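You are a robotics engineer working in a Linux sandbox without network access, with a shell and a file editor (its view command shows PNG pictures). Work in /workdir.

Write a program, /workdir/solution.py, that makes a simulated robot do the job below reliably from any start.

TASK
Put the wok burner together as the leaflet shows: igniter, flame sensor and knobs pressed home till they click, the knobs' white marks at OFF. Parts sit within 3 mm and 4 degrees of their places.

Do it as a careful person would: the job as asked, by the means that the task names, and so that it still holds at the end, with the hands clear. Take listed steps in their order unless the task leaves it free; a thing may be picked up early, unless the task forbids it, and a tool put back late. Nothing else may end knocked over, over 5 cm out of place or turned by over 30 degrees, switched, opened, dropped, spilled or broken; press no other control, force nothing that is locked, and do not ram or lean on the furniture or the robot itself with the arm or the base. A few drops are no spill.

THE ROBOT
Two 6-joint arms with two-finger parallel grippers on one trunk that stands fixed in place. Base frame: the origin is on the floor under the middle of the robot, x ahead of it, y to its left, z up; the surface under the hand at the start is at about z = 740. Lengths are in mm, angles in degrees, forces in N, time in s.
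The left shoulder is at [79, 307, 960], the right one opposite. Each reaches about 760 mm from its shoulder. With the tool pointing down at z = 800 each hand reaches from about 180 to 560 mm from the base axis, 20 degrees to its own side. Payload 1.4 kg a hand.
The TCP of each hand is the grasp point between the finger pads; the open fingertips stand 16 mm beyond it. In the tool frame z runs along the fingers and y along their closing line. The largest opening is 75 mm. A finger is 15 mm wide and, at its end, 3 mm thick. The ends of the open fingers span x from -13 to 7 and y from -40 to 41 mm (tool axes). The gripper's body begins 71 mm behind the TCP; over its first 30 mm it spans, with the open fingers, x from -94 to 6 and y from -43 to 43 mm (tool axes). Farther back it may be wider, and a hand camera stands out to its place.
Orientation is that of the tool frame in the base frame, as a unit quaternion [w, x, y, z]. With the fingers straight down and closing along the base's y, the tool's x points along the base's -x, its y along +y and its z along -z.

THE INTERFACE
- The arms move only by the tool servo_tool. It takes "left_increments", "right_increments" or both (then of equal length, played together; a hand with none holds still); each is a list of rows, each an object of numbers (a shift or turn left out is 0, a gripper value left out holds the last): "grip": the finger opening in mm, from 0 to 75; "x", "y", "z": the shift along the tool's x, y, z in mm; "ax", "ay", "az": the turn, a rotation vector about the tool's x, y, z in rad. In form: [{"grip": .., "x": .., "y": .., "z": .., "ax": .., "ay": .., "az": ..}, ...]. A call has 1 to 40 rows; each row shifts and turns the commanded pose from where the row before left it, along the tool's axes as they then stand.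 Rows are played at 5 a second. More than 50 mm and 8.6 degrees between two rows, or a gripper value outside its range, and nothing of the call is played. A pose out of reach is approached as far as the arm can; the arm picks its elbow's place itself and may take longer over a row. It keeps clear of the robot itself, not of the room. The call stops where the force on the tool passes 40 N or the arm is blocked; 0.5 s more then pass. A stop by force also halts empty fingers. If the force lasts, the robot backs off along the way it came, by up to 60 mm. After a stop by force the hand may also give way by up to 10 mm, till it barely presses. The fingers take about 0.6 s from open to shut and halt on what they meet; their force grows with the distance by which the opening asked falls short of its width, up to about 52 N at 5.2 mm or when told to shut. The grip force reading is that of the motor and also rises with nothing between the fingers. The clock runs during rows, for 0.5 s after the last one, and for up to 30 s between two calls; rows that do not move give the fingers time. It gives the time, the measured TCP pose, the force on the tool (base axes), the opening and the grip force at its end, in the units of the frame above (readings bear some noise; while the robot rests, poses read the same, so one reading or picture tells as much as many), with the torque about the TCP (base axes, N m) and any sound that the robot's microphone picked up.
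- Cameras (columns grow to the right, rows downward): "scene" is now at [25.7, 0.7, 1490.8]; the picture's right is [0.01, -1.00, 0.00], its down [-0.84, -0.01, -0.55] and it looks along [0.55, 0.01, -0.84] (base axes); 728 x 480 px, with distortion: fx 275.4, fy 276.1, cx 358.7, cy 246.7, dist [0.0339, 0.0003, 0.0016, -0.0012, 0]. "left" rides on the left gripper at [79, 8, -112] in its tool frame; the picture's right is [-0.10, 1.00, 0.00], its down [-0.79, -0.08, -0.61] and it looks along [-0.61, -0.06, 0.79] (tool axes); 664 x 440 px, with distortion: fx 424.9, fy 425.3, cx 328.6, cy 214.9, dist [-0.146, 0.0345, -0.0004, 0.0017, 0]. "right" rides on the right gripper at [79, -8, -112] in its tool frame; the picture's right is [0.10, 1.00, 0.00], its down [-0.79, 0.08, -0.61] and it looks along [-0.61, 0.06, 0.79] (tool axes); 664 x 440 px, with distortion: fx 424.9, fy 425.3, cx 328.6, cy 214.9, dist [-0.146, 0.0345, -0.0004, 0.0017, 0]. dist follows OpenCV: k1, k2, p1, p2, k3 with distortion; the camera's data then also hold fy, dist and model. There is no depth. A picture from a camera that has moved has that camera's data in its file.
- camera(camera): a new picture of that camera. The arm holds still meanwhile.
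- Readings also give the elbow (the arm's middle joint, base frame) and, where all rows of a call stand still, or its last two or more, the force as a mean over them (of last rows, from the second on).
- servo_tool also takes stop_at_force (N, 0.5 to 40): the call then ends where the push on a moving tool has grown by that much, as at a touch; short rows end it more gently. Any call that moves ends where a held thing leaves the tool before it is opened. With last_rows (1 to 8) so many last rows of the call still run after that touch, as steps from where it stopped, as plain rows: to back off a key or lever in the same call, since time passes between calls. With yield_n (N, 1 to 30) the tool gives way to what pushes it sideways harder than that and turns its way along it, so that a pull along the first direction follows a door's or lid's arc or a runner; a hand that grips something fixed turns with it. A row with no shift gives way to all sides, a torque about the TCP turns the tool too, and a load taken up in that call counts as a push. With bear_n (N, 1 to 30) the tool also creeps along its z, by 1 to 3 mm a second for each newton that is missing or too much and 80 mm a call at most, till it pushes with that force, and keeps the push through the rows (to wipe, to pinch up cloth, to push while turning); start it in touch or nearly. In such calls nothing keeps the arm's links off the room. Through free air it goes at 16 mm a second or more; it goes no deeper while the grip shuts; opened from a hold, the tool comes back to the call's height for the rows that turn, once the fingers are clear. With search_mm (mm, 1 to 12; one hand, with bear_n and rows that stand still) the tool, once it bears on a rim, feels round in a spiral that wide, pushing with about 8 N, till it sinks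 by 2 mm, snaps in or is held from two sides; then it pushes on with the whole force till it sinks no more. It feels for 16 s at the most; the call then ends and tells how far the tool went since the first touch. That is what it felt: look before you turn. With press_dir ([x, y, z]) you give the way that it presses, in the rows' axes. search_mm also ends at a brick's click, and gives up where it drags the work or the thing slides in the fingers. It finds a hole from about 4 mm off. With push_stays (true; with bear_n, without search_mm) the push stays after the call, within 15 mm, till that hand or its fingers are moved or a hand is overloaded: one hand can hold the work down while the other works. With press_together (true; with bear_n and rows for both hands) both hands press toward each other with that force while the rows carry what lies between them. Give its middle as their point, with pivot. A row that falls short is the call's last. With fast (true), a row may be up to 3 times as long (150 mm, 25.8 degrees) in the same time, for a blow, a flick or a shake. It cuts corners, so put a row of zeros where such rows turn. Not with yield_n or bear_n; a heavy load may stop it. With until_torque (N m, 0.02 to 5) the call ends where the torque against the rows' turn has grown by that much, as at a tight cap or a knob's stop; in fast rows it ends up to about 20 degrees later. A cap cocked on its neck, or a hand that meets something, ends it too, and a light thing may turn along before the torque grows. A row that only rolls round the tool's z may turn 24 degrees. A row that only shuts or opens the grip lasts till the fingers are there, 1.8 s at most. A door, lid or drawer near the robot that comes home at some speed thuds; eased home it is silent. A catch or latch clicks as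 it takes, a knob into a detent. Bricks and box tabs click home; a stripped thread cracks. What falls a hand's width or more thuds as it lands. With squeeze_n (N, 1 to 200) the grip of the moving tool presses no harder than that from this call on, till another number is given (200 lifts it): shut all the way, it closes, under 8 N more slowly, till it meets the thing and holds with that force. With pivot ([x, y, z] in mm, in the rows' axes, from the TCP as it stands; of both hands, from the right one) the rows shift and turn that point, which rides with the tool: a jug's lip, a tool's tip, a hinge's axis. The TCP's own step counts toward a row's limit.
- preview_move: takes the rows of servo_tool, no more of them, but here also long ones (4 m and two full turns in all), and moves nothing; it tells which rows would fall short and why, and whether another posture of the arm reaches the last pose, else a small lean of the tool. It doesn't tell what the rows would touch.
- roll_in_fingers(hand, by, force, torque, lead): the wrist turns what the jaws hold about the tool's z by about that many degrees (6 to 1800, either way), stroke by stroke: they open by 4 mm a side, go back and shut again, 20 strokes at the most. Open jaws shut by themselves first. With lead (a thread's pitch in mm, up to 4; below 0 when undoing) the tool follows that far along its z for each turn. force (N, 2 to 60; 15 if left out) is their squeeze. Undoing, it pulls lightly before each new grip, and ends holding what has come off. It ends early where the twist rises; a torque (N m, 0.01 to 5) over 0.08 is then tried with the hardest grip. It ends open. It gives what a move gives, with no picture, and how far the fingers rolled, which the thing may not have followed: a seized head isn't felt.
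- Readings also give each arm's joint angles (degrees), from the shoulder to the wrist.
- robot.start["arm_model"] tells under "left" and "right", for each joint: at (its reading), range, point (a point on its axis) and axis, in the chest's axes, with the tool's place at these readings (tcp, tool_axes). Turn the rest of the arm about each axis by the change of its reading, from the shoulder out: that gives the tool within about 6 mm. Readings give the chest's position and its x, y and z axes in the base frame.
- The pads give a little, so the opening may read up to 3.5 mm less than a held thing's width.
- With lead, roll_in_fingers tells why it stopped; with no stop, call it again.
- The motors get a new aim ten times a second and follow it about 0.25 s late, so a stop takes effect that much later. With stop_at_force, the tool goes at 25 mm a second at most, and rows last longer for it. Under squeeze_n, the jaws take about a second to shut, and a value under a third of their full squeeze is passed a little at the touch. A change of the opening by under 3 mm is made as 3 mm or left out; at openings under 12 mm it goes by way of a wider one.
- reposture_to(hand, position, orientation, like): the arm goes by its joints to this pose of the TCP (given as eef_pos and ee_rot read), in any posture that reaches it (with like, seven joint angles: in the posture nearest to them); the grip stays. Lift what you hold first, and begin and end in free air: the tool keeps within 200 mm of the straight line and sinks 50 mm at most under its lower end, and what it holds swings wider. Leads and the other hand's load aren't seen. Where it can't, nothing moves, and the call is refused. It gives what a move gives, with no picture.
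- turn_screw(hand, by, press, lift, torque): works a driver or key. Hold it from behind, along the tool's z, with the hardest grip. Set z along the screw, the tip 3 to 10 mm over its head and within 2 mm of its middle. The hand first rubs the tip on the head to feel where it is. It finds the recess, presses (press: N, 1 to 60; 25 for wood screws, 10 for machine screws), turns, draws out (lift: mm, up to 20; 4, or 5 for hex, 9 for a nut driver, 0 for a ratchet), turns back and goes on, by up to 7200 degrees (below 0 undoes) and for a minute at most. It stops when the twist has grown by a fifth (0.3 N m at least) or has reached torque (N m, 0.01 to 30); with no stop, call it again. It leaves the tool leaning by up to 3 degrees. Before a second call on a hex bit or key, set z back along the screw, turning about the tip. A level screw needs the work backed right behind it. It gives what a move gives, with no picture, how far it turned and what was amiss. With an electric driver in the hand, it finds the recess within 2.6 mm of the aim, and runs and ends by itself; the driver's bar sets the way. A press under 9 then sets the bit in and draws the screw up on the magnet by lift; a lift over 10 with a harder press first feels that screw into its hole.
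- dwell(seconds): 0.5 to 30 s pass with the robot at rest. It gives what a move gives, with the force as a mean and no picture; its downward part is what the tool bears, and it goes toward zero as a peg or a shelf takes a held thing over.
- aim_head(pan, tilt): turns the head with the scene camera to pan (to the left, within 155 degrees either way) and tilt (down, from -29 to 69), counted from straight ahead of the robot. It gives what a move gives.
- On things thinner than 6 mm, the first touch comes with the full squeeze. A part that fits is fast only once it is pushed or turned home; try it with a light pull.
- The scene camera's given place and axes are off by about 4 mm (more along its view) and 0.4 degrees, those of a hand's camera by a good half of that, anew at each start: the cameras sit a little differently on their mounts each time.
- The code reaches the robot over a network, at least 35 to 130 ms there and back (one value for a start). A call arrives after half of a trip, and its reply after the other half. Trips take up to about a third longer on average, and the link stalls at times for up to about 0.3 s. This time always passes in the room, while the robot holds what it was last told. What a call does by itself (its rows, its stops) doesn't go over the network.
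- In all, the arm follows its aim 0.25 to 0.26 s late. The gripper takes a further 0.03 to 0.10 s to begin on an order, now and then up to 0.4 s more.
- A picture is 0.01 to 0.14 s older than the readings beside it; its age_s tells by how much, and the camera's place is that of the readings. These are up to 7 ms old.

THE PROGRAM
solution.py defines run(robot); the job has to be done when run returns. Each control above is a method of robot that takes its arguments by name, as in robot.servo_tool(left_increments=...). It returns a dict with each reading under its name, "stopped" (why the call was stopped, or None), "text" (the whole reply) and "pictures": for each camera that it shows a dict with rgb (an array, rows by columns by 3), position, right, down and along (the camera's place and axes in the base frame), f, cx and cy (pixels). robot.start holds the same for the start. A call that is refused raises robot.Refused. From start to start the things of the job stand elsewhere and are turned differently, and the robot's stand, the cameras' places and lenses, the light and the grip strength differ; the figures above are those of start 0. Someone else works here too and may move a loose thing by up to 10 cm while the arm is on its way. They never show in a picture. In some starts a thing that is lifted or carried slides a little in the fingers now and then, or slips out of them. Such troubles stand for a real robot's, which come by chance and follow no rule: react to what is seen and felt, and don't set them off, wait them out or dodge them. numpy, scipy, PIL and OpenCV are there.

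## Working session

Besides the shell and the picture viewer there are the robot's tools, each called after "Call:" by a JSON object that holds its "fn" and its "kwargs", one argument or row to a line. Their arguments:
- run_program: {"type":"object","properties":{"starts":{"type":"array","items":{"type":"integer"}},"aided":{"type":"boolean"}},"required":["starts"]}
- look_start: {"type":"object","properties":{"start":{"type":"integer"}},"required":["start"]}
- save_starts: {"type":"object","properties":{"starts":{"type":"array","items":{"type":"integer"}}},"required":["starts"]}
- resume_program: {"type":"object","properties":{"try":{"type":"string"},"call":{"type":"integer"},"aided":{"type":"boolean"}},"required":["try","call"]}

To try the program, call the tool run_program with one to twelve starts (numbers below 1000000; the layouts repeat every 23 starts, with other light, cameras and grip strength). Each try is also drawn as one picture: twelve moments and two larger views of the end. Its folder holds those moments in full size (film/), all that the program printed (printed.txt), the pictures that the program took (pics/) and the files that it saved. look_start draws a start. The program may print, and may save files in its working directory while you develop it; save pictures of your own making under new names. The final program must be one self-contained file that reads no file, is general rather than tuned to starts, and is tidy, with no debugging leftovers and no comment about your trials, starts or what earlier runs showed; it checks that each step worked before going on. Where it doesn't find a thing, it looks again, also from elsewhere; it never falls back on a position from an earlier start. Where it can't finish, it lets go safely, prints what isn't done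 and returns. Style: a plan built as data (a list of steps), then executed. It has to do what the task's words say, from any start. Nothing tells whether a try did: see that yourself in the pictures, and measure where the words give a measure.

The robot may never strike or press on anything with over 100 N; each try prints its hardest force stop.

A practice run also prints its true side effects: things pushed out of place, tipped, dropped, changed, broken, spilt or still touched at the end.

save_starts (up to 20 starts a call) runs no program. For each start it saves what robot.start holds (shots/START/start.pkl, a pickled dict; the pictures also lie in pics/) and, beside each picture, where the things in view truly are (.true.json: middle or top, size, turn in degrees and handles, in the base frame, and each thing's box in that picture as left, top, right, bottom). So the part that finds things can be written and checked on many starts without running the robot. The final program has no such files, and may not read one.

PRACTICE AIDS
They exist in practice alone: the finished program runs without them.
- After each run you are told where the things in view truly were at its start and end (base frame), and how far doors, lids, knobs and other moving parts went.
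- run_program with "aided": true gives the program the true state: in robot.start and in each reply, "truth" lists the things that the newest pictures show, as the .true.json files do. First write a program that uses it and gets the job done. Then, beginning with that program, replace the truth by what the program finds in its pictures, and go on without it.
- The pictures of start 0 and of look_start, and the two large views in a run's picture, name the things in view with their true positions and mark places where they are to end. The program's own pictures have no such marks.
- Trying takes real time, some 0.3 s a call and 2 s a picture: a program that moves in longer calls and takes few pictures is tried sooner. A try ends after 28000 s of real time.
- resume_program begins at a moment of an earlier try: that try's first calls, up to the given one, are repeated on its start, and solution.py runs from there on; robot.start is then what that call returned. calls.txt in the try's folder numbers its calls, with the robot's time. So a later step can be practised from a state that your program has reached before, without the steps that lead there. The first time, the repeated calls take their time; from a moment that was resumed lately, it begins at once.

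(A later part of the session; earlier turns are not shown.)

```bash
cd /workdir && ls -la . src runs && cat src/*.py
```

```text
.:
total 88
drwxr-xr-x  8 agent agent 4096 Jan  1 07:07 .
drwxr-xr-x 22 root  root  4096 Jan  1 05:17 ..
-rw-r--r--  1 agent agent 2663 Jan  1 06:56 ba0.py
-rw-r--r--  1 agent agent 1786 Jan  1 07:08 e1.py
-rw-r--r--  1 agent agent 1193 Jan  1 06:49 kin.py
-rw-r--r--  1 agent agent 4425 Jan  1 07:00 lib0.py
-rw-r--r--  1 agent agent 6460 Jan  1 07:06 meas.py
-rw-r--r--  1 agent agent 3281 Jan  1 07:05 meas2.py
drwxr-xr-x  2 agent agent 4096 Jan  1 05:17 pics
drwxr-xr-x 10 agent agent 4096 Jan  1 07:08 runs
drwxr-xr-x 25 agent agent 4096 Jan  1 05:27 shots
-rw-r--r--  1 agent agent 6211 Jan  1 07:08 solution.py
drwxr-xr-x  2 agent agent 4096 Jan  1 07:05 src
drwxr-xr-x  3 agent agent 4096 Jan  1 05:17 start0
-rw-r--r--  1 agent agent 1913 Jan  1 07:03 t1.py
-rw-r--r--  1 agent agent 1615 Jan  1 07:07 t2.py
drwxr-xr-x  2 agent agent 4096 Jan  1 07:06 tmp
-rw-r--r--  1 agent agent  699 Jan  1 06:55 tools.py

runs:
total 40
drwxr-xr-x 10 agent agent 4096 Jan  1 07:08 .
drwxr-xr-x  8 agent agent 4096 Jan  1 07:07 ..
drwxr-xr-x  3 agent agent 4096 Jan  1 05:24 002_start1
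drwxr-xr-x  4 agent agent 4096 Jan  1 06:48 004_start0
drwxr-xr-x  4 agent agent 4096 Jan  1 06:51 005_start20
drwxr-xr-x  4 agent agent 4096 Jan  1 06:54 006_start20
drwxr-xr-x  4 agent agent 4096 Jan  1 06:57 007_start20
drwxr-xr-x  4 agent agent 4096 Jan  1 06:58 008_start20
drwxr-xr-x  4 agent agent 4096 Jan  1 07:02 009_start13
drwxr-xr-x  4 agent agent 4096 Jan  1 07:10 010_start13

src:
total 28
drwxr-xr-x 2 agent agent 4096 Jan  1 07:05 .
drwxr-xr-x 8 agent agent 4096 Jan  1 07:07 ..
-rw-r--r-- 1 agent agent 2079 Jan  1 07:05 a_math.py
-rw-r--r-- 1 agent agent 7687 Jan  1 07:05 b_solids.py
-rw-r--r-- 1 agent agent 4393 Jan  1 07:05 d_picture.py
import itertools
import math
from collections import namedtuple

import cv2
import numpy as np
from scipy.spatial import ConvexHull
from scipy.spatial.transform import Rotation

# Lengths are in mm and forces in N. A pose is a 4 x 4 matrix.
TABLE = 740.0
UP = np.array([0.0, 0.0, 1.0])


class Failed(Exception):
    """A step did not work out."""


# ---------------------------------------------------------------- poses

def rot(vector):
    return cv2.Rodrigues(np.asarray(vector, float))[0]


def rotvec(matrix):
    return Rotation.from_matrix(matrix[:3, :3]).as_rotvec()


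def pose(place=(0, 0, 0), axes=None, yaw=0.0):
    out = np.eye(4)
    out[:3, :3] = rot(UP * math.radians(yaw)) if axes is None else axes
    out[:3, 3] = place
    return out


def inv(frame):
    axes = frame[:3, :3].T
    return pose(-axes @ frame[:3, 3], axes)


def apply(frame, points):
    return np.asarray(points, float) @ frame[:3, :3].T + frame[:3, 3]


def nudged(frame, twist):
    """The pose shifted by twist[:3] and turned about its own origin by twist[3:]."""
    return pose(frame[:3, 3] + twist[:3], rot(twist[3:]) @ frame[:3, :3])


def shifted(frame, shift):
    return pose(frame[:3, 3] + shift, frame[:3, :3])


def gap(start, end):
    """The twist that nudges start to end."""
    return np.r_[end[:3, 3] - start[:3, 3], rotvec(end[:3, :3] @ start[:3, :3].T)]


def yaw_of(frame):
    return math.degrees(math.atan2(frame[1, 0], frame[0, 0]))


def tilt_of(frame):
    return math.degrees(math.acos(np.clip(frame[2, 2], -1, 1)))


def wrap(degrees):
    return (degrees + 180) % 360 - 180


def heading(degrees):
    return np.array([math.cos(math.radians(degrees)), math.sin(math.radians(degrees)), 0.0])


def unit(vectors):
    return vectors / np.maximum(np.linalg.norm(vectors, axis=-1, keepdims=True), 1e-9)


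def tool_pose(place, yaw, lean):
    """Fingers down, leaning by `lean` degrees towards the heading `yaw`, closing level."""
    axes = rot(UP * math.radians(yaw)) @ rot([0, -math.radians(lean), 0]) @ np.diag([-1.0, 1.0, -1.0])
    return pose(place, axes)


# ---------------------------------------------------------------- solids and their edges

BLACK, WARM, GREEN, WHITE, METAL, HIDDEN = range(6)


def edge_rows(points, along, face_a, face_b, rounding, look):
    """Edge samples: point, direction, normals of the two faces, rounding radius, look."""
    count = len(points)
    columns = [np.broadcast_to(v, (count, 3)) for v in (points, along, face_a, face_b)]
    return np.c_[np.hstack(columns), np.full(count, rounding), np.full(count, look)]


def spread(length):
    count = int(3 + 1.31 * math.sqrt(length))
    return (np.arange(count)[:, None] + 0.5) / count


class Tube:
    """An upright cylinder, hollow if it has a bore."""

    def __init__(self, radius, low, high, look, bore=0.0, at=(0, 0), rounding=0.8):
        self.radius, self.low, self.high, self.bore = radius, low, high, bore
        self.look, self.rounding, self.at = look, rounding, np.array([*at, 0.0])

    def edges(self):
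        rows = []
        for radius, side in ((self.radius, 1), (self.bore, -1)):
            if radius:
                turn = 2 * np.pi * spread(50 * radius)
                out = np.c_[np.cos(turn), np.sin(turn), 0 * turn]
                for height, face in ((self.high, UP), (self.low, -UP)):
                    rows.append(edge_rows(self.at + radius * out + height * UP, np.cross(UP, out),
                                          side * out, face, self.rounding, self.look))
        return np.vstack(rows)

    def flanks(self, eye):
        """The two lines where the wall turns away from the eye."""
        towards = (eye - self.at) * [1, 1, 0]
        cosine = min(self.radius / max(np.linalg.norm(towards), 1e-6), 0.999)
        towards = unit(towards)
        heights = self.low + 1 + (self.high - self.low - 2) * spread(self.high - self.low)
        rows = []
        for side in (1, -1):
            out = cosine * towards + side * math.sqrt(1 - cosine ** 2) * np.cross(UP, towards)
            rows.append(edge_rows(self.at + self.radius * out + heights * UP, UP, unit(out + 0.2 * towards),
                                  unit(out - 0.2 * towards), 0.0, self.look))
        return np.vstack(rows)

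    def blocks(self, points, eye):
        """Which lines from the points to the eye pass through the solid."""
        start, way = points - self.at, eye - points
        rise = np.where(np.abs(way[:, 2]) < 1e-6, 1e-6, way[:, 2])
        ends = np.sort((np.array([self.low, self.high]) - start[:, 2:]) / rise[:, None], axis=1).clip(0, 1)
        a, b, c = (way[:, :2] ** 2).sum(1) + 1e-9, (start * way)[:, :2].sum(1), (start[:, :2] ** 2).sum(1)
        t = np.c_[ends, np.clip(-b / a, ends[:, 0], ends[:, 1])]
        square = a[:, None] * t * t + 2 * b[:, None] * t + c[:, None]
        return (ends[:, 1] > ends[:, 0]) & (square.min(1) < self.radius ** 2) & (square.max(1) > self.bore ** 2)

    def distance(self, points):
        local = points - self.at
        radial = np.hypot(local[:, 0], local[:, 1])
        sideways = np.maximum(radial - self.radius, self.bore - radial if self.bore else -np.inf)
        return np.maximum(sideways, np.maximum(local[:, 2] - self.high, self.low - local[:, 2]))


class Hull:
    """A convex solid around some corners."""

    def __init__(self, corners, look, rounding=0.8):
        self.corners, self.look, self.rounding = np.asarray(corners, float), look, rounding
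        self.hull = ConvexHull(self.corners)
        self.planes = self.hull.equations[np.unique(self.hull.equations.round(4), axis=0, return_index=True)[1]]

    def edges(self):
        rows = {}
        for face, corners in enumerate(self.hull.simplices):
            for k, other in enumerate(self.hull.neighbors[face]):
                one, two = self.hull.equations[[face, other], :3]
                ends = tuple(sorted(np.delete(corners, k)))
                if one @ two < 0.995:
                    a, b = self.corners[list(ends)]
                    points = a + (b - a) * (0.06 + 0.88 * spread(np.linalg.norm(b - a)))
                    rows[ends] = edge_rows(points, unit(b - a), one, two, self.rounding, self.look)
        return np.vstack([rows[ends] for ends in sorted(rows)])

    def blocks(self, points, eye):
        height = points @ self.planes[:, :3].T + self.planes[:, 3]
        slope = (eye - points) @ self.planes[:, :3].T
        cross = -height / np.where(np.abs(slope) < 1e-9, 1e-9, slope)
        return np.where(slope < -1e-9, cross, 0).max(1).clip(0) < np.where(slope >= -1e-9, cross, 1).min(1).clip(None, 1)

    def distance(self, points):
        return (points @ self.planes[:, :3].T + self.planes[:, 3]).max(1)


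def box(half_x, half_y, low, high, look, frame=np.eye(4), rounding=0.8):
    corners = list(itertools.product((-half_x, half_x), (-half_y, half_y), (low, high)))
    return Hull(apply(frame, corners), look, rounding)


def outline(corners, look):
    """Edges of a flat patch that faces up; its corners run anticlockwise."""
    corners, rows = np.asarray(corners, float), []
    for a, b in zip(corners, np.roll(corners, -1, axis=0)):
        along = unit(b - a)
        out = np.cross(along, UP)
        points = a + (b - a) * (0.05 + 0.9 * spread(np.linalg.norm(b - a)))
        rows.append(edge_rows(points, along, unit(UP + 0.01 * out), unit(0.01 * out - UP), 0.0, look))
    return np.vstack(rows)


def rectangle(x0, x1, y0, y1, height, look):
    return outline([(x0, y0, height), (x1, y0, height), (x1, y1, height), (x0, y1, height)], look)


class Shape:
    """Solids and painted outlines that belong together."""

    def __init__(self, solids, outlines=()):
        self.solids = solids
        shown = [solid for solid in solids if solid.look != HIDDEN]
        self.tubes = [solid for solid in shown if isinstance(solid, Tube) and solid.high - solid.low > 4]
        self.rows = np.vstack([solid.edges() for solid in shown] + list(outlines) + [np.zeros((0, 14))])
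        self.points = np.vstack([solid.edges()[:, :3] for solid in solids])
        self.middle = (self.points.min(0) + self.points.max(0)) / 2
        self.reach = np.linalg.norm(self.points - self.middle, axis=1).max() + 3

    def contour(self, eye):
        """Edge points as seen from the eye: place, direction, outward normal, look, and whether it is an outline."""
        rows = np.vstack([self.rows] + [tube.flanks(eye) for tube in self.tubes])
        point, along, one, two = (rows[:, k:k + 3] for k in (0, 3, 6, 9))
        sight = unit(eye - point)
        facing = np.c_[(one * sight).sum(1), (two * sight).sum(1)]
        is_outline = facing.min(1) < 0.08
        middle = unit(one + two)
        out = unit(np.cross(along, sight))
        out *= np.where((out * middle).sum(1) < 0, -1, 1)[:, None]
        bend = np.maximum((one * middle).sum(1), 0.3)[:, None]
        place = point + rows[:, 12:13] * (np.where(is_outline[:, None], out, middle) - middle / bend)
        usable = (facing.max(1) > 0.03) & (np.abs((along * sight).sum(1)) < 0.95)
        probe = point + 0.5 * np.where(is_outline[:, None], out, middle) + 0.8 * sight
        return place, along, out, rows[:, 13].astype(int), is_outline, usable, probe

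    def blocks(self, points, eye):
        way = eye - points
        t = (((self.middle - points) * way).sum(1) / (way * way).sum(1)).clip(0, 1)
        near = np.linalg.norm(points + t[:, None] * way - self.middle, axis=1) < self.reach
        out = np.zeros(len(points), bool)
        if near.any():
            out[near] = np.any([solid.blocks(points[near], eye) for solid in self.solids], axis=0)
        return out

    def distance(self, points):
        return np.min([solid.distance(points) for solid in self.solids], axis=0)


# ---------------------------------------------------------------- pictures

class Picture:
    def __init__(self, shot):
        self.rgb = cv2.GaussianBlur(np.asarray(shot["rgb"], np.float32), (0, 0), 0.6)
        self.focal = np.array([shot["f"], shot.get("fy", shot["f"])])
        self.centre = np.array([shot["cx"], shot["cy"]])
        self.dist = np.asarray(shot.get("dist", np.zeros(5)), float)
        self.size = np.array(self.rgb.shape[1::-1])

    def project(self, local):
        """Pixels of points in the camera's frame; far outside for points that it cannot see."""
        depth = np.maximum(local[..., 2], 1e-3)
        x, y = np.clip(local[..., 0] / depth, -1.3, 1.3), np.clip(local[..., 1] / depth, -1.0, 1.0)
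        k1, k2, p1, p2, k3 = self.dist
        r = x * x + y * y
        scale = 1 + r * (k1 + r * (k2 + r * k3))
        bent = np.stack([x * scale + 2 * p1 * x * y + p2 * (r + 2 * x * x),
                         y * scale + p1 * (r + 2 * y * y) + 2 * p2 * x * y], axis=-1)
        return np.where(local[..., 2:] > 10, bent * self.focal + self.centre, -1e4)

    def contains(self, pixels, margin=4):
        return ((pixels > margin) & (pixels < self.size - 1 - margin)).all(-1)

    def sample(self, pixels, image=None):
        pixels = np.asarray(pixels, np.float32)
        return cv2.remap(self.rgb if image is None else image, pixels[..., 0], pixels[..., 1],
                         cv2.INTER_LINEAR, borderMode=cv2.BORDER_REPLICATE)

    def edges_across(self, pixels, normals, looks, is_outline, span):
        """Along each normal: how much each pixel looks like that edge, and where exactly the edge lies."""
        steps = np.arange(-span - 3, span + 4.0)
        line = pixels[:, None] + steps[:, None] * normals[:, None]
        aside = 1.3 * normals[:, None, ::-1] * [-1, 1]
        strips = [self.sample(line + k * aside) for k in (-1, 0, 1)]
        colour = sum(strips) / 3
        level = np.sqrt(colour.mean(2) + 12)[:, 2:-2]
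        step = np.linalg.norm(colour[:, 1:-3] - colour[:, 3:-1], axis=2)
        sideways = np.linalg.norm(strips[0] - strips[2], axis=2)[:, 2:-2]
        contrast = np.maximum(step - 0.7 * sideways, 0) / level
        total = colour.sum(2) + 30
        tints = [np.log(total), (colour[..., 0] - colour[..., 2]) / total,
                 (colour[..., 1] - np.maximum(colour[..., 0], colour[..., 2])) / total]
        light, warm, green = (tint[:, :-4] - tint[:, 4:] for tint in tints)
        expected = np.select([looks[:, None] == look for look in (BLACK, WARM, GREEN, WHITE)],
                             [-4 * light - 12 * green, 12 * warm, 25 * green,
                              np.maximum(5 * light - 15 * green, -2 * light)], 0.7)
        match = contrast ** 2 / (contrast ** 2 + 2.0) * np.where(is_outline[:, None], expected.clip(0, 1), 0.4)
        before, here, after = step[:, :-2], step[:, 1:-1], step[:, 2:]
        peak = (here >= before) & (here > after)
        offset = 0.5 * (before - after) / np.minimum(before - 2 * here + after, -1e-6)
        return match[:, 1:-1] * peak, steps[3:-3] + offset.clip(-0.5, 0.5)


Edges = namedtuple("Edges", "place pixel normal slope look is_outline")


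def visible_edges(picture, camera, shape, frame, blockers):
    """The edge samples of a shape that the camera can see, and how their pixels move with their places."""
    eye = camera[:3, 3]
    place, along, out, look, is_outline, usable, probe = shape.contour(apply(inv(frame), eye))
    to_camera = inv(camera) @ frame
    local = apply(to_camera, place)
    pixel = picture.project(local)
    keep = np.flatnonzero(usable & picture.contains(pixel))
    probe = apply(frame, probe)
    for other, other_frame in blockers:
        if len(keep):
            back = inv(other_frame)
            keep = keep[~other.blocks(apply(back, probe[keep]), apply(back, eye))]
    local, pixel = local[keep], pixel[keep]
    moves = np.stack([picture.project(local + 0.1 * axis) - pixel for axis in camera[:3, :3]], axis=2) / 0.1
    tangent = np.einsum("nij,nj->ni", moves, along[keep] @ frame[:3, :3].T)
    normal = unit(tangent[:, ::-1] * [-1, 1])
    slope = np.einsum("ni,nij->nj", normal, moves)
    side = np.where((slope * (out[keep] @ frame[:3, :3].T)).sum(1) < 0, -1, 1)[:, None]
    return Edges(apply(frame, place[keep]), pixel, normal * side, slope * side, look[keep], is_outline[keep]), keep
```

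```bash
cd /workdir && cat lib0.py tools.py meas.py && cat tmp/P.json
```

```text
import math, pickle
import numpy as np, cv2
from scipy.spatial.transform import Rotation as Rot
def rotv(v): return cv2.Rodrigues(np.asarray(v,float))[0]
def logr(R): return Rot.from_matrix(R).as_rotvec()
def q2R(q): return Rot.from_quat([q[1],q[2],q[3],q[0]]).as_matrix()
DOWN=np.diag([-1.,1.,-1.])
def Rz(a): return rotv([0,0,math.radians(a)])
def Ry(a): return rotv([0,math.radians(a),0])
def Rx(a): return rotv([math.radians(a),0,0])
def ori(yaw=0,pitch=0,roll=0): return Rz(yaw)@Ry(-pitch)@Rx(roll)@DOWN
IDX=[0,1,3,4,5,6]
class Kin:
    def __init__(s,start,side):
        m=start['arm_model'][side]; c=np.array([0,0,960.])
        s.at=np.radians(np.array(m['at'])[IDX]); s.rng=np.radians(np.array(m['range'])[IDX])
        s.pt=np.array(m['point'])[IDX]+c; s.ax=np.array(m['axis'])[IDX]
        s.ax/=np.linalg.norm(s.ax,axis=1)[:,None]
        s.tcp=np.array(m['tcp'])+c; s.R0=Rot.from_matrix(np.array(m['tool_axes']).T).as_matrix()
    def frames(s,q):
        R=np.eye(3);t=np.zeros(3);P=np.zeros((6,3));A=np.zeros((6,3))
        for i in range(6):
            P[i]=R@s.pt[i]+t;A[i]=R@s.ax[i]
            Ri=rotv(s.ax[i]*(q[i]-s.at[i]))
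            t=t+R@(s.pt[i]-Ri@s.pt[i]); R=R@Ri
        return R@s.tcp+t,R@s.R0,P,A
    def fk(s,q): return s.frames(q)[:2]
    def jac(s,q):
        p,R,P,A=s.frames(q); return np.vstack([np.cross(A,p-P).T,A.T])
    def ik(s,p,R,q0=None):
        lo=s.rng[:,0]+.03;hi=s.rng[:,1]-.03;lo[2]=math.radians(22)
        if q0 is None:
            az=math.atan2(p[1]-s.pt[0][1],p[0]-s.pt[0][0])
            q0=np.radians([0,45,70,50,90,0.]);q0[0]=az*s.ax[0][2]
        q=np.clip(q0,lo,hi);W=np.array([1,1,1,200,200,200.])
        for it in range(60):
            a,B,P,A=s.frames(q)
            e=np.r_[p-a,logr(R@B.T)]*W
            if np.linalg.norm(e)<.02: return q
            J=np.vstack([np.cross(A,a-P).T,A.T])*W[:,None]
            dq=np.linalg.solve(J.T@J+np.eye(6)*25,J.T@e)
            q=np.clip(q+dq*min(1,.4/np.abs(dq).max()),lo,hi)
        return None
LOG=[];MOV=[]
class Arm:
    def __init__(s,robot,side):
        s.r=robot; s.side=side; s.k=Kin(pickle.loads(pickle.dumps(robot.start)),side); s.upd(robot.start); s.cp=s.p.copy(); s.cR=s.R.copy()
    def upd(s,d):
        s.d=d; s.p=np.array(d[s.side+'_eef_pos'],float); s.R=q2R(d[s.side+'_ee_rot']); s.q=np.radians(np.array(d[s.side+'_joint angles'])[IDX]); s.F=np.array(d[s.side+'_wrist_force'])
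    def rows(s,poses):
        out=[];p0,R0=s.cp,s.cR
        for p,R in poses:
            t=R0.T@(p-p0);rv=logr(R0.T@R)
            out.append(dict(x=float(t[0]),y=float(t[1]),z=float(t[2]),ax=float(rv[0]),ay=float(rv[1]),az=float(rv[2])))
            p0,R0=p,R
        return out
    def line(s,p,R,step=35,ang=7):
        rv=logr(s.cR.T@R)
        n=max(1,math.ceil(np.linalg.norm(p-s.cp)/step),math.ceil(np.degrees(np.linalg.norm(rv))/ang))
        return [(s.cp+(p-s.cp)*i/n,s.cR@rotv(rv*i/n)) for i in range(1,n+1)]
    def play(s,poses,grip=None,quiet=False,**kw):
        rows=s.rows(poses)
        if grip is not None: rows[0]['grip']=grip
        d=s.r.servo_tool(**{s.side+'_increments':rows},**kw)
        s.upd(d); p,R=poses[-1]; s.cp=p; s.cR=R; MOV.append(dict(side=s.side,cp=p,cR=R,q=s.q,p=s.p,R=s.R,F=s.F,T=d[s.side+'_wrist_torque'],stopped=d['stopped']))
        if not quiet: print(s.side[0],p.round(1),'e',(s.p-p).round(1),np.degrees(logr(s.R@R.T)).round(1),'F',s.F,d['stopped'] or '',d.get('sound',''))
        if d['stopped'] or kw.get('bear_n'): s.cp=s.p.copy(); s.cR=s.R.copy()
        return d
    def move(s,p,R,step=35,**kw):
        p=np.array(p,float)
        poses=s.line(p,R,step)
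        for a,B in poses:
            if s.k.ik(a,B) is None:
                print('UNREACHABLE',s.side,p); return None
        return s.play(poses,**kw)
    def grip(s,g,**kw):
        d=s.r.servo_tool(**{s.side+'_increments':[dict(grip=g)]},**kw); s.upd(d)
        print(s.side[0],'grip',g,d[s.side+'_opening'],d[s.side+'_grasp_force'],s.F); return d
    def shot(s,tag=''):
        d=s.r.camera(camera=s.side)
        LOG.append(dict(tag=tag,side=s.side,pic=d['pictures'][s.side],p=s.p,R=s.R,q=s.q,F=s.F,truth=d.get('truth'),opening=s.d[s.side+'_opening']))
        return LOG[-1]
    def radial(s,p): return math.degrees(math.atan2(p[1]-s.k.pt[0][1],p[0]-s.k.pt[0][0]))
def save(robot): pickle.dump(dict(log=LOG,mov=MOV,start={k:v for k,v in robot.start.items() if k!='pictures'}),open('log.pkl','wb'))
import pickle,cv2,numpy as np,glob
def load(n):
    f=glob.glob(f'/workdir/runs/{n:03d}_*/log.pkl')[0]
    return pickle.load(open(f,'rb'))
def sheet(ims,cols=3,path='/workdir/tmp/a.png',scale=1,labels=None,flip=True):
    out=[]
    for i,im in enumerate(ims):
        im=np.ascontiguousarray(im[::-1,::-1,::-1] if flip else im[:,:,::-1])
        if scale!=1: im=cv2.resize(im,None,fx=scale,fy=scale,interpolation=cv2.INTER_AREA if scale<1 else cv2.INTER_CUBIC)
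        cv2.putText(im,str(labels[i] if labels else i),(5,22),0,.7,(0,255,255),2); out.append(im)
    while len(out)%cols: out.append(out[0]*0)
    cv2.imwrite(path,np.vstack([np.hstack(out[i:i+cols]) for i in range(0,len(out),cols)]))
# offline shape measurement
exec(''.join(open(f'/workdir/src/{n}.py').read() for n in ('a_math','b_solids','d_picture')))
from tools import *
def finger(sg,op,m=2.0):
    c=[]
    for z,x0,x1,y1 in ((16,-4,6,3),(-19,-32,10,6)):
        c+= [(x,sg*(op/2+y),z+(m if z>0 else 0)) for x in (x0-m,x1+m) for y in (-m,y1+m)]
    d=[(x,sg*(op/2+y),z) for z,x0,x1,y1 in ((-19,-32,10,6),(-53,-62,9,25),(-72,-70,9,26)) for x in (x0-m,x1+m) for y in (-m,y1+m)]
    return [Hull(c,HIDDEN),Hull(d,HIDDEN)]
def gripper(op): return Shape(finger(1,op)+finger(-1,op)+[Hull(list(itertools.product((-96,10),(-66,66),(-100,-58))),HIDDEN)])
P0=dict(by=30.6,zp=71,zs=86,sr=105.5,sa=19,sb=10,px=72,pr=10,pb=6.7,pz=81,br=20,bz=78,kx=55,ky=-110,kr=4.5,kz=86,wr=9,wz=74,x0=22,x1=122,y0=-140,y1=-75,
 tx=135,ty=160,tz=11,
 b_r=52,b_z=16,b_r2=37,b_r3=33,b_z2=24,b_r4=10,b_z4=36,
 c_r=52,c_b=38,c_z=17, r_r=54,r_b=33,r_z0=6,r_z=13,r_r2=37, i_r=19,i_b=12,i_z=28, k_r=21,k_z0=7,k_z=14,k_r2=10,
 s_a=15,s_b=6,s_z=66,s_tip=60,s_z0=48,s_z1=58,s_b2=5,s_z2=63, h_a=19,h_b=10,h_z=20,h_r=9.5,h_z2=15,
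 p_r=6,p_z=31,p_r2=1.7,p_z2=42,q_z=31,q_r2=2.8, n_r=21,n_z=12,n_a=6,n_b=19,n_z2=30,n_a2=6,n_b2=19,m_a=2,m_0=5,m_1=18)
def shapes(p):
    g=namedtuple('g',p)(**p);S={}
    sol=[box(130,145,10,g.zp-.3,HIDDEN)]
    for a in (45,135,225,315): sol.append(box(g.sa,g.sb,g.zp,g.zs,BLACK,pose(heading(a)*g.sr+[0,g.by,0],yaw=a)))
    sol+=[Tube(g.pr,g.zp,g.pz,WHITE,g.pb,(-g.px,g.by)),Tube(g.pr,g.zp,g.pz,WARM,g.pb,(g.px,g.by)),Tube(g.br,g.zp,g.bz,WHITE,0,(0,g.by),1.5)]
    for s in (1,-1): sol+=[Tube(g.kr,g.wz,g.kz,WARM,0,(s*g.kx,g.ky)),Tube(g.wr,g.zp,g.wz,METAL,0,(s*g.kx,g.ky))]
    S['wok burner base']=Shape(sol,[rectangle(g.x0,g.x1,g.y0,g.y1,g.zp,WHITE),rectangle(-g.x1,-g.x0,g.y0,g.y1,g.zp,WHITE)])
    t=rectangle(-g.tx,g.tx,-g.ty,g.ty,g.tz,GREEN)
    S['ltray']=Shape([box(133,158,0,3.9,HIDDEN)],[t])
    S['rtray']=Shape([box(133,158,0,3.9,HIDDEN)],[t])
    S['burner body']=Shape([Tube(g.b_r,0,g.b_z,WHITE),Tube(g.b_r2,g.b_z,g.b_z2,METAL,g.b_r3),Tube(g.b_r4,g.b_z,g.b_z4,METAL,rounding=2)])
    S['outer crown']=Shape([Tube(g.c_r,0,g.c_z,WARM,g.c_b)])
    S['outer cap ring']=Shape([Tube(g.r_r,g.r_z0,g.r_z,BLACK,g.r_b),Tube(g.r_r2,0,g.r_z0,BLACK,g.r_b)])
    S['inner crown']=Shape([Tube(g.i_r,0,g.i_z,WARM,g.i_b)])
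    S['inner cap']=Shape([Tube(g.k_r,g.k_z0,g.k_z,BLACK),Tube(g.k_r2,0,g.k_z0,BLACK)])
    o=22.5
    S['pan support']=Shape([box(g.s_a,g.s_b,0,g.s_z,BLACK,pose((o,0,0))),Hull([(x+o,y,z) for x,z0,z1,w in ((-g.s_a,g.s_z0,g.s_z,g.s_b),(-g.s_tip,g.s_z1,g.s_z2,g.s_b2)) for y in (-w,w) for z in (z0,z1)],BLACK),
        box(g.h_a,g.h_b,0,g.h_z-4,GREEN,pose((o,0,0)))])
    S['igniter pin']=Shape([Tube(g.p_r,0,g.p_z,WHITE,rounding=1.5),Tube(g.p_r2,g.p_z,g.p_z2,METAL),Tube(g.h_r,0,g.h_z2-4,GREEN,7)])
    S['flame sensor']=Shape([Tube(g.p_r,0,g.q_z,WARM,rounding=1.5),Tube(g.q_r2,g.q_z,g.p_z2,METAL),Tube(g.h_r,0,g.h_z2-4,GREEN,7)])
    S['gas knob']=Shape([Tube(g.n_r,0,g.n_z,BLACK),Hull([(x*a,y*b,z) for a,b,z in ((g.n_a,g.n_b,g.n_z),(g.n_a2,g.n_b2,g.n_z2)) for x in (-1,1) for y in (-1,1)],BLACK,2)],[rectangle(-g.m_a,g.m_a,g.m_0,g.m_1,g.n_z2,WHITE)])
    return S
def objs_of(l,allt):
    out=[]
    for t in allt:
        n=t['name']
        if 'leaflet' in n: continue
        if 'tray' in n: n='ltray' if t['size'][2]<15 else 'rtray'
        out.append((n,pose([*t['centre'][:2],t['foot_top_z'][0]],yaw=t['yaw'])))
    return out
def cam_of(l):
    p=l['pic'];return pose(p['position'],Rotation.from_matrix(np.c_[p['right'],p['down'],p['along']]).as_matrix())
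def draw(pic,Es,raw,scale=2):
    im=cv2.resize((255*(raw/255.)**.7).astype(np.uint8),None,fx=scale,fy=scale,interpolation=cv2.INTER_CUBIC)
    for E in Es:
        for p,o in zip(E.pixel,E.is_outline):
            u,v=((p+.5)*scale-.5).round().astype(int); im[v:v+2,u:u+2]=(255,0,0) if o else (0,200,255)
    return im
def assoc(pic,E,span,sig,pred=0):
    m,off=pic.edges_across(E.pixel,E.normal,E.look,E.is_outline,span)
    w=m*np.exp(-.5*((off-pred)/sig)**2);j=w.argmax(1);i=np.arange(len(j))
    return off[i,j],w[i,j]
def coarse(pic,Es,span):
    E=Edges(*[np.concatenate(c) for c in zip(*Es)])
    m,off=pic.edges_across(E.pixel,E.normal,E.look,E.is_outline,int(span*1.5)+8)
    m=cv2.GaussianBlur(m.astype(np.float32),(0,0),sigmaX=2.5,sigmaY=.01);c=m.shape[1]//2
    g=np.arange(-span,span+1,2.);G=np.stack(np.meshgrid(g,g),-1).reshape(-1,2);best=(-1,)
    r=E.pixel-pic.centre
    for a in np.radians(np.arange(-4,4.1,1)):
        d=(E.normal@G.T+((E.normal*(r[:,::-1]*[-1,1])).sum(1)*a)[:,None]).round().astype(int).clip(-c,c)+c
        s=np.take_along_axis(m,d,1).sum(0);k=s.argmax()
        if s[k]>best[0]: best=(s[k],G[k],a)
    return best[1:]
def fitcam(l,objs,S,cam=None):
    pic=Picture(l['pic']);c0=cam_of(l);mount=inv(pose(l['p'],l['R']))@c0;G=gripper(l['opening'])
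    def edges(cam):
        B=[(G,cam@inv(mount))]+[(S[n],f) for n,f in objs]
        return [visible_edges(pic,cam,S[n],f,B) for n,f in objs]
    if cam is None:
        cam=c0
        Es=[e for e,k in edges(cam)]
        if sum(len(e.pixel) for e in Es)<60: return None
        (du,dv),a=coarse(pic,Es,44)
        cam=cam@pose(axes=rot([dv/440,-du/440,-a]))
        for sig in (8,6,5,4,3,2,1.5,1.5):
            E=Edges(*[np.concatenate(c) for c in zip(*[e for e,k in edges(cam)])])
            d,w=assoc(pic,E,int(3*sig),sig)
            J=-np.c_[E.slope,np.cross(E.place-cam[:3,3],E.slope)];W=np.diag([1/8**2]*3+[1/.06**2]*3)*sig**2
            cam=nudged(cam,np.linalg.solve(J.T@(J*w[:,None])+W,J.T@(w*d)-W@gap(c0,cam)))
    return cam,edges(cam),pic
def truth_all(D):
    th={}
    for l in D['log']:
        for t in l['truth']: th[(t['name'],tuple(t['centre']))]=t
    return list(th.values())
if __name__=='__main__':
    S=shapes(P0);out=[]
    for run in (6,9):
        D=load(run);allt=truth_all(D)
        for i,l in enumerate(D['log']):
            if l['tag'] in ('other','fingL','fingR'): continue
            objs=objs_of(l,[t for t in allt if t['name']!='gas knob']+[t for t in l['truth'] if t['name']=='gas knob'])
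            r=fitcam(l,objs,S)
            if r is None: continue
            cam,Es,pic=r;E=Edges(*[np.concatenate(c) for c in zip(*[e for e,k in Es])]);d,w=assoc(pic,E,4,1.5);e=gap(cam_of(l),cam)
            print(run,i,len(w),w[E.is_outline].mean().round(2),e[:3].round(1),np.degrees(e[3:]).round(1))
            out.append((run,i,cam,objs))
    pickle.dump(out,open('tmp/cams.pkl','wb'))
{"by": 30.241130289209934, "zp": 70.08136404448989, "zs": 86, "sr": 104.92122136975793, "sa": 18.424375747899745, "sb": 9.460460458058492, "px": 72.00188207425391, "pr": 9.820608081759321, "pb": 6.005615125157886, "pz": 81.85378784118983, "br": 20.1242106055405, "bz": 76.90868975316155, "kx": 54.945413743833484, "ky": -109.73104709195201, "kr": 3.9328017441233136, "kz": 85.57787475840675, "wr": 8.9624606044545, "wz": 73.73737561975194, "x0": 21.90523118904482, "x1": 121.20441900764403, "y0": -137.73022021417583, "y1": -72.41419125522411, "tx": 135.06920532635695, "ty": 159.38837401028758, "tz": 9.969315166238992, "b_r": 51.87162843875931, "b_z": 15.995585306081157, "b_r2": 37.08169884690464, "b_r3": 32.8773130376459, "b_z2": 23.16052827627907, "b_r4": 11.21313489919943, "b_z4": 35.1781428093824, "c_r": 51.9094766736336, "c_b": 38.15595396556188, "c_z": 17, "r_r": 54.065701707512, "r_b": 32.62960787872903, "r_z0": 7.013600954650278, "r_z": 12.822679503782398, "r_r2": 37.0, "i_r": 18.963652354150142, "i_b": 12.606889793929254, "i_z": 28, "k_r": 21.004074876490304, "k_z0": 7.118270496548516, "k_z": 13.189101307665041, "k_r2": 10.556359416627398, "s_a": 14.68970829219953, "s_b": 6.017800566962252, "s_z": 66, "s_tip": 60.001564372657946, "s_z0": 46.72674572630538, "s_z1": 56.486054905499735, "s_b2": 5.84126207862013, "s_z2": 62.84805711120554, "h_a": 18.645834499826044, "h_b": 9.701465557369024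, "h_z": 19.792281977824498, "h_r": 10.061790835781496, "h_z2": 15.727358989183568, "p_r": 6.052761406358876, "p_z": 30.9861937868046, "p_r2": 1.5617403135065377, "p_z2": 41.81918453111538, "q_z": 31.198740842549995, "q_r2": 2.8573669004803306, "n_r": 20.851119683233122, "n_z": 12.427427328902604, "n_a": 5.339202691138394, "n_b": 21.53161734046248, "n_z2": 30, "n_a2": 6.876720757700719, "n_b2": 18.92158394902855, "m_a": 1.7299039715097542, "m_0": 2.5804365174855453, "m_1": 18.64618308468947}
```

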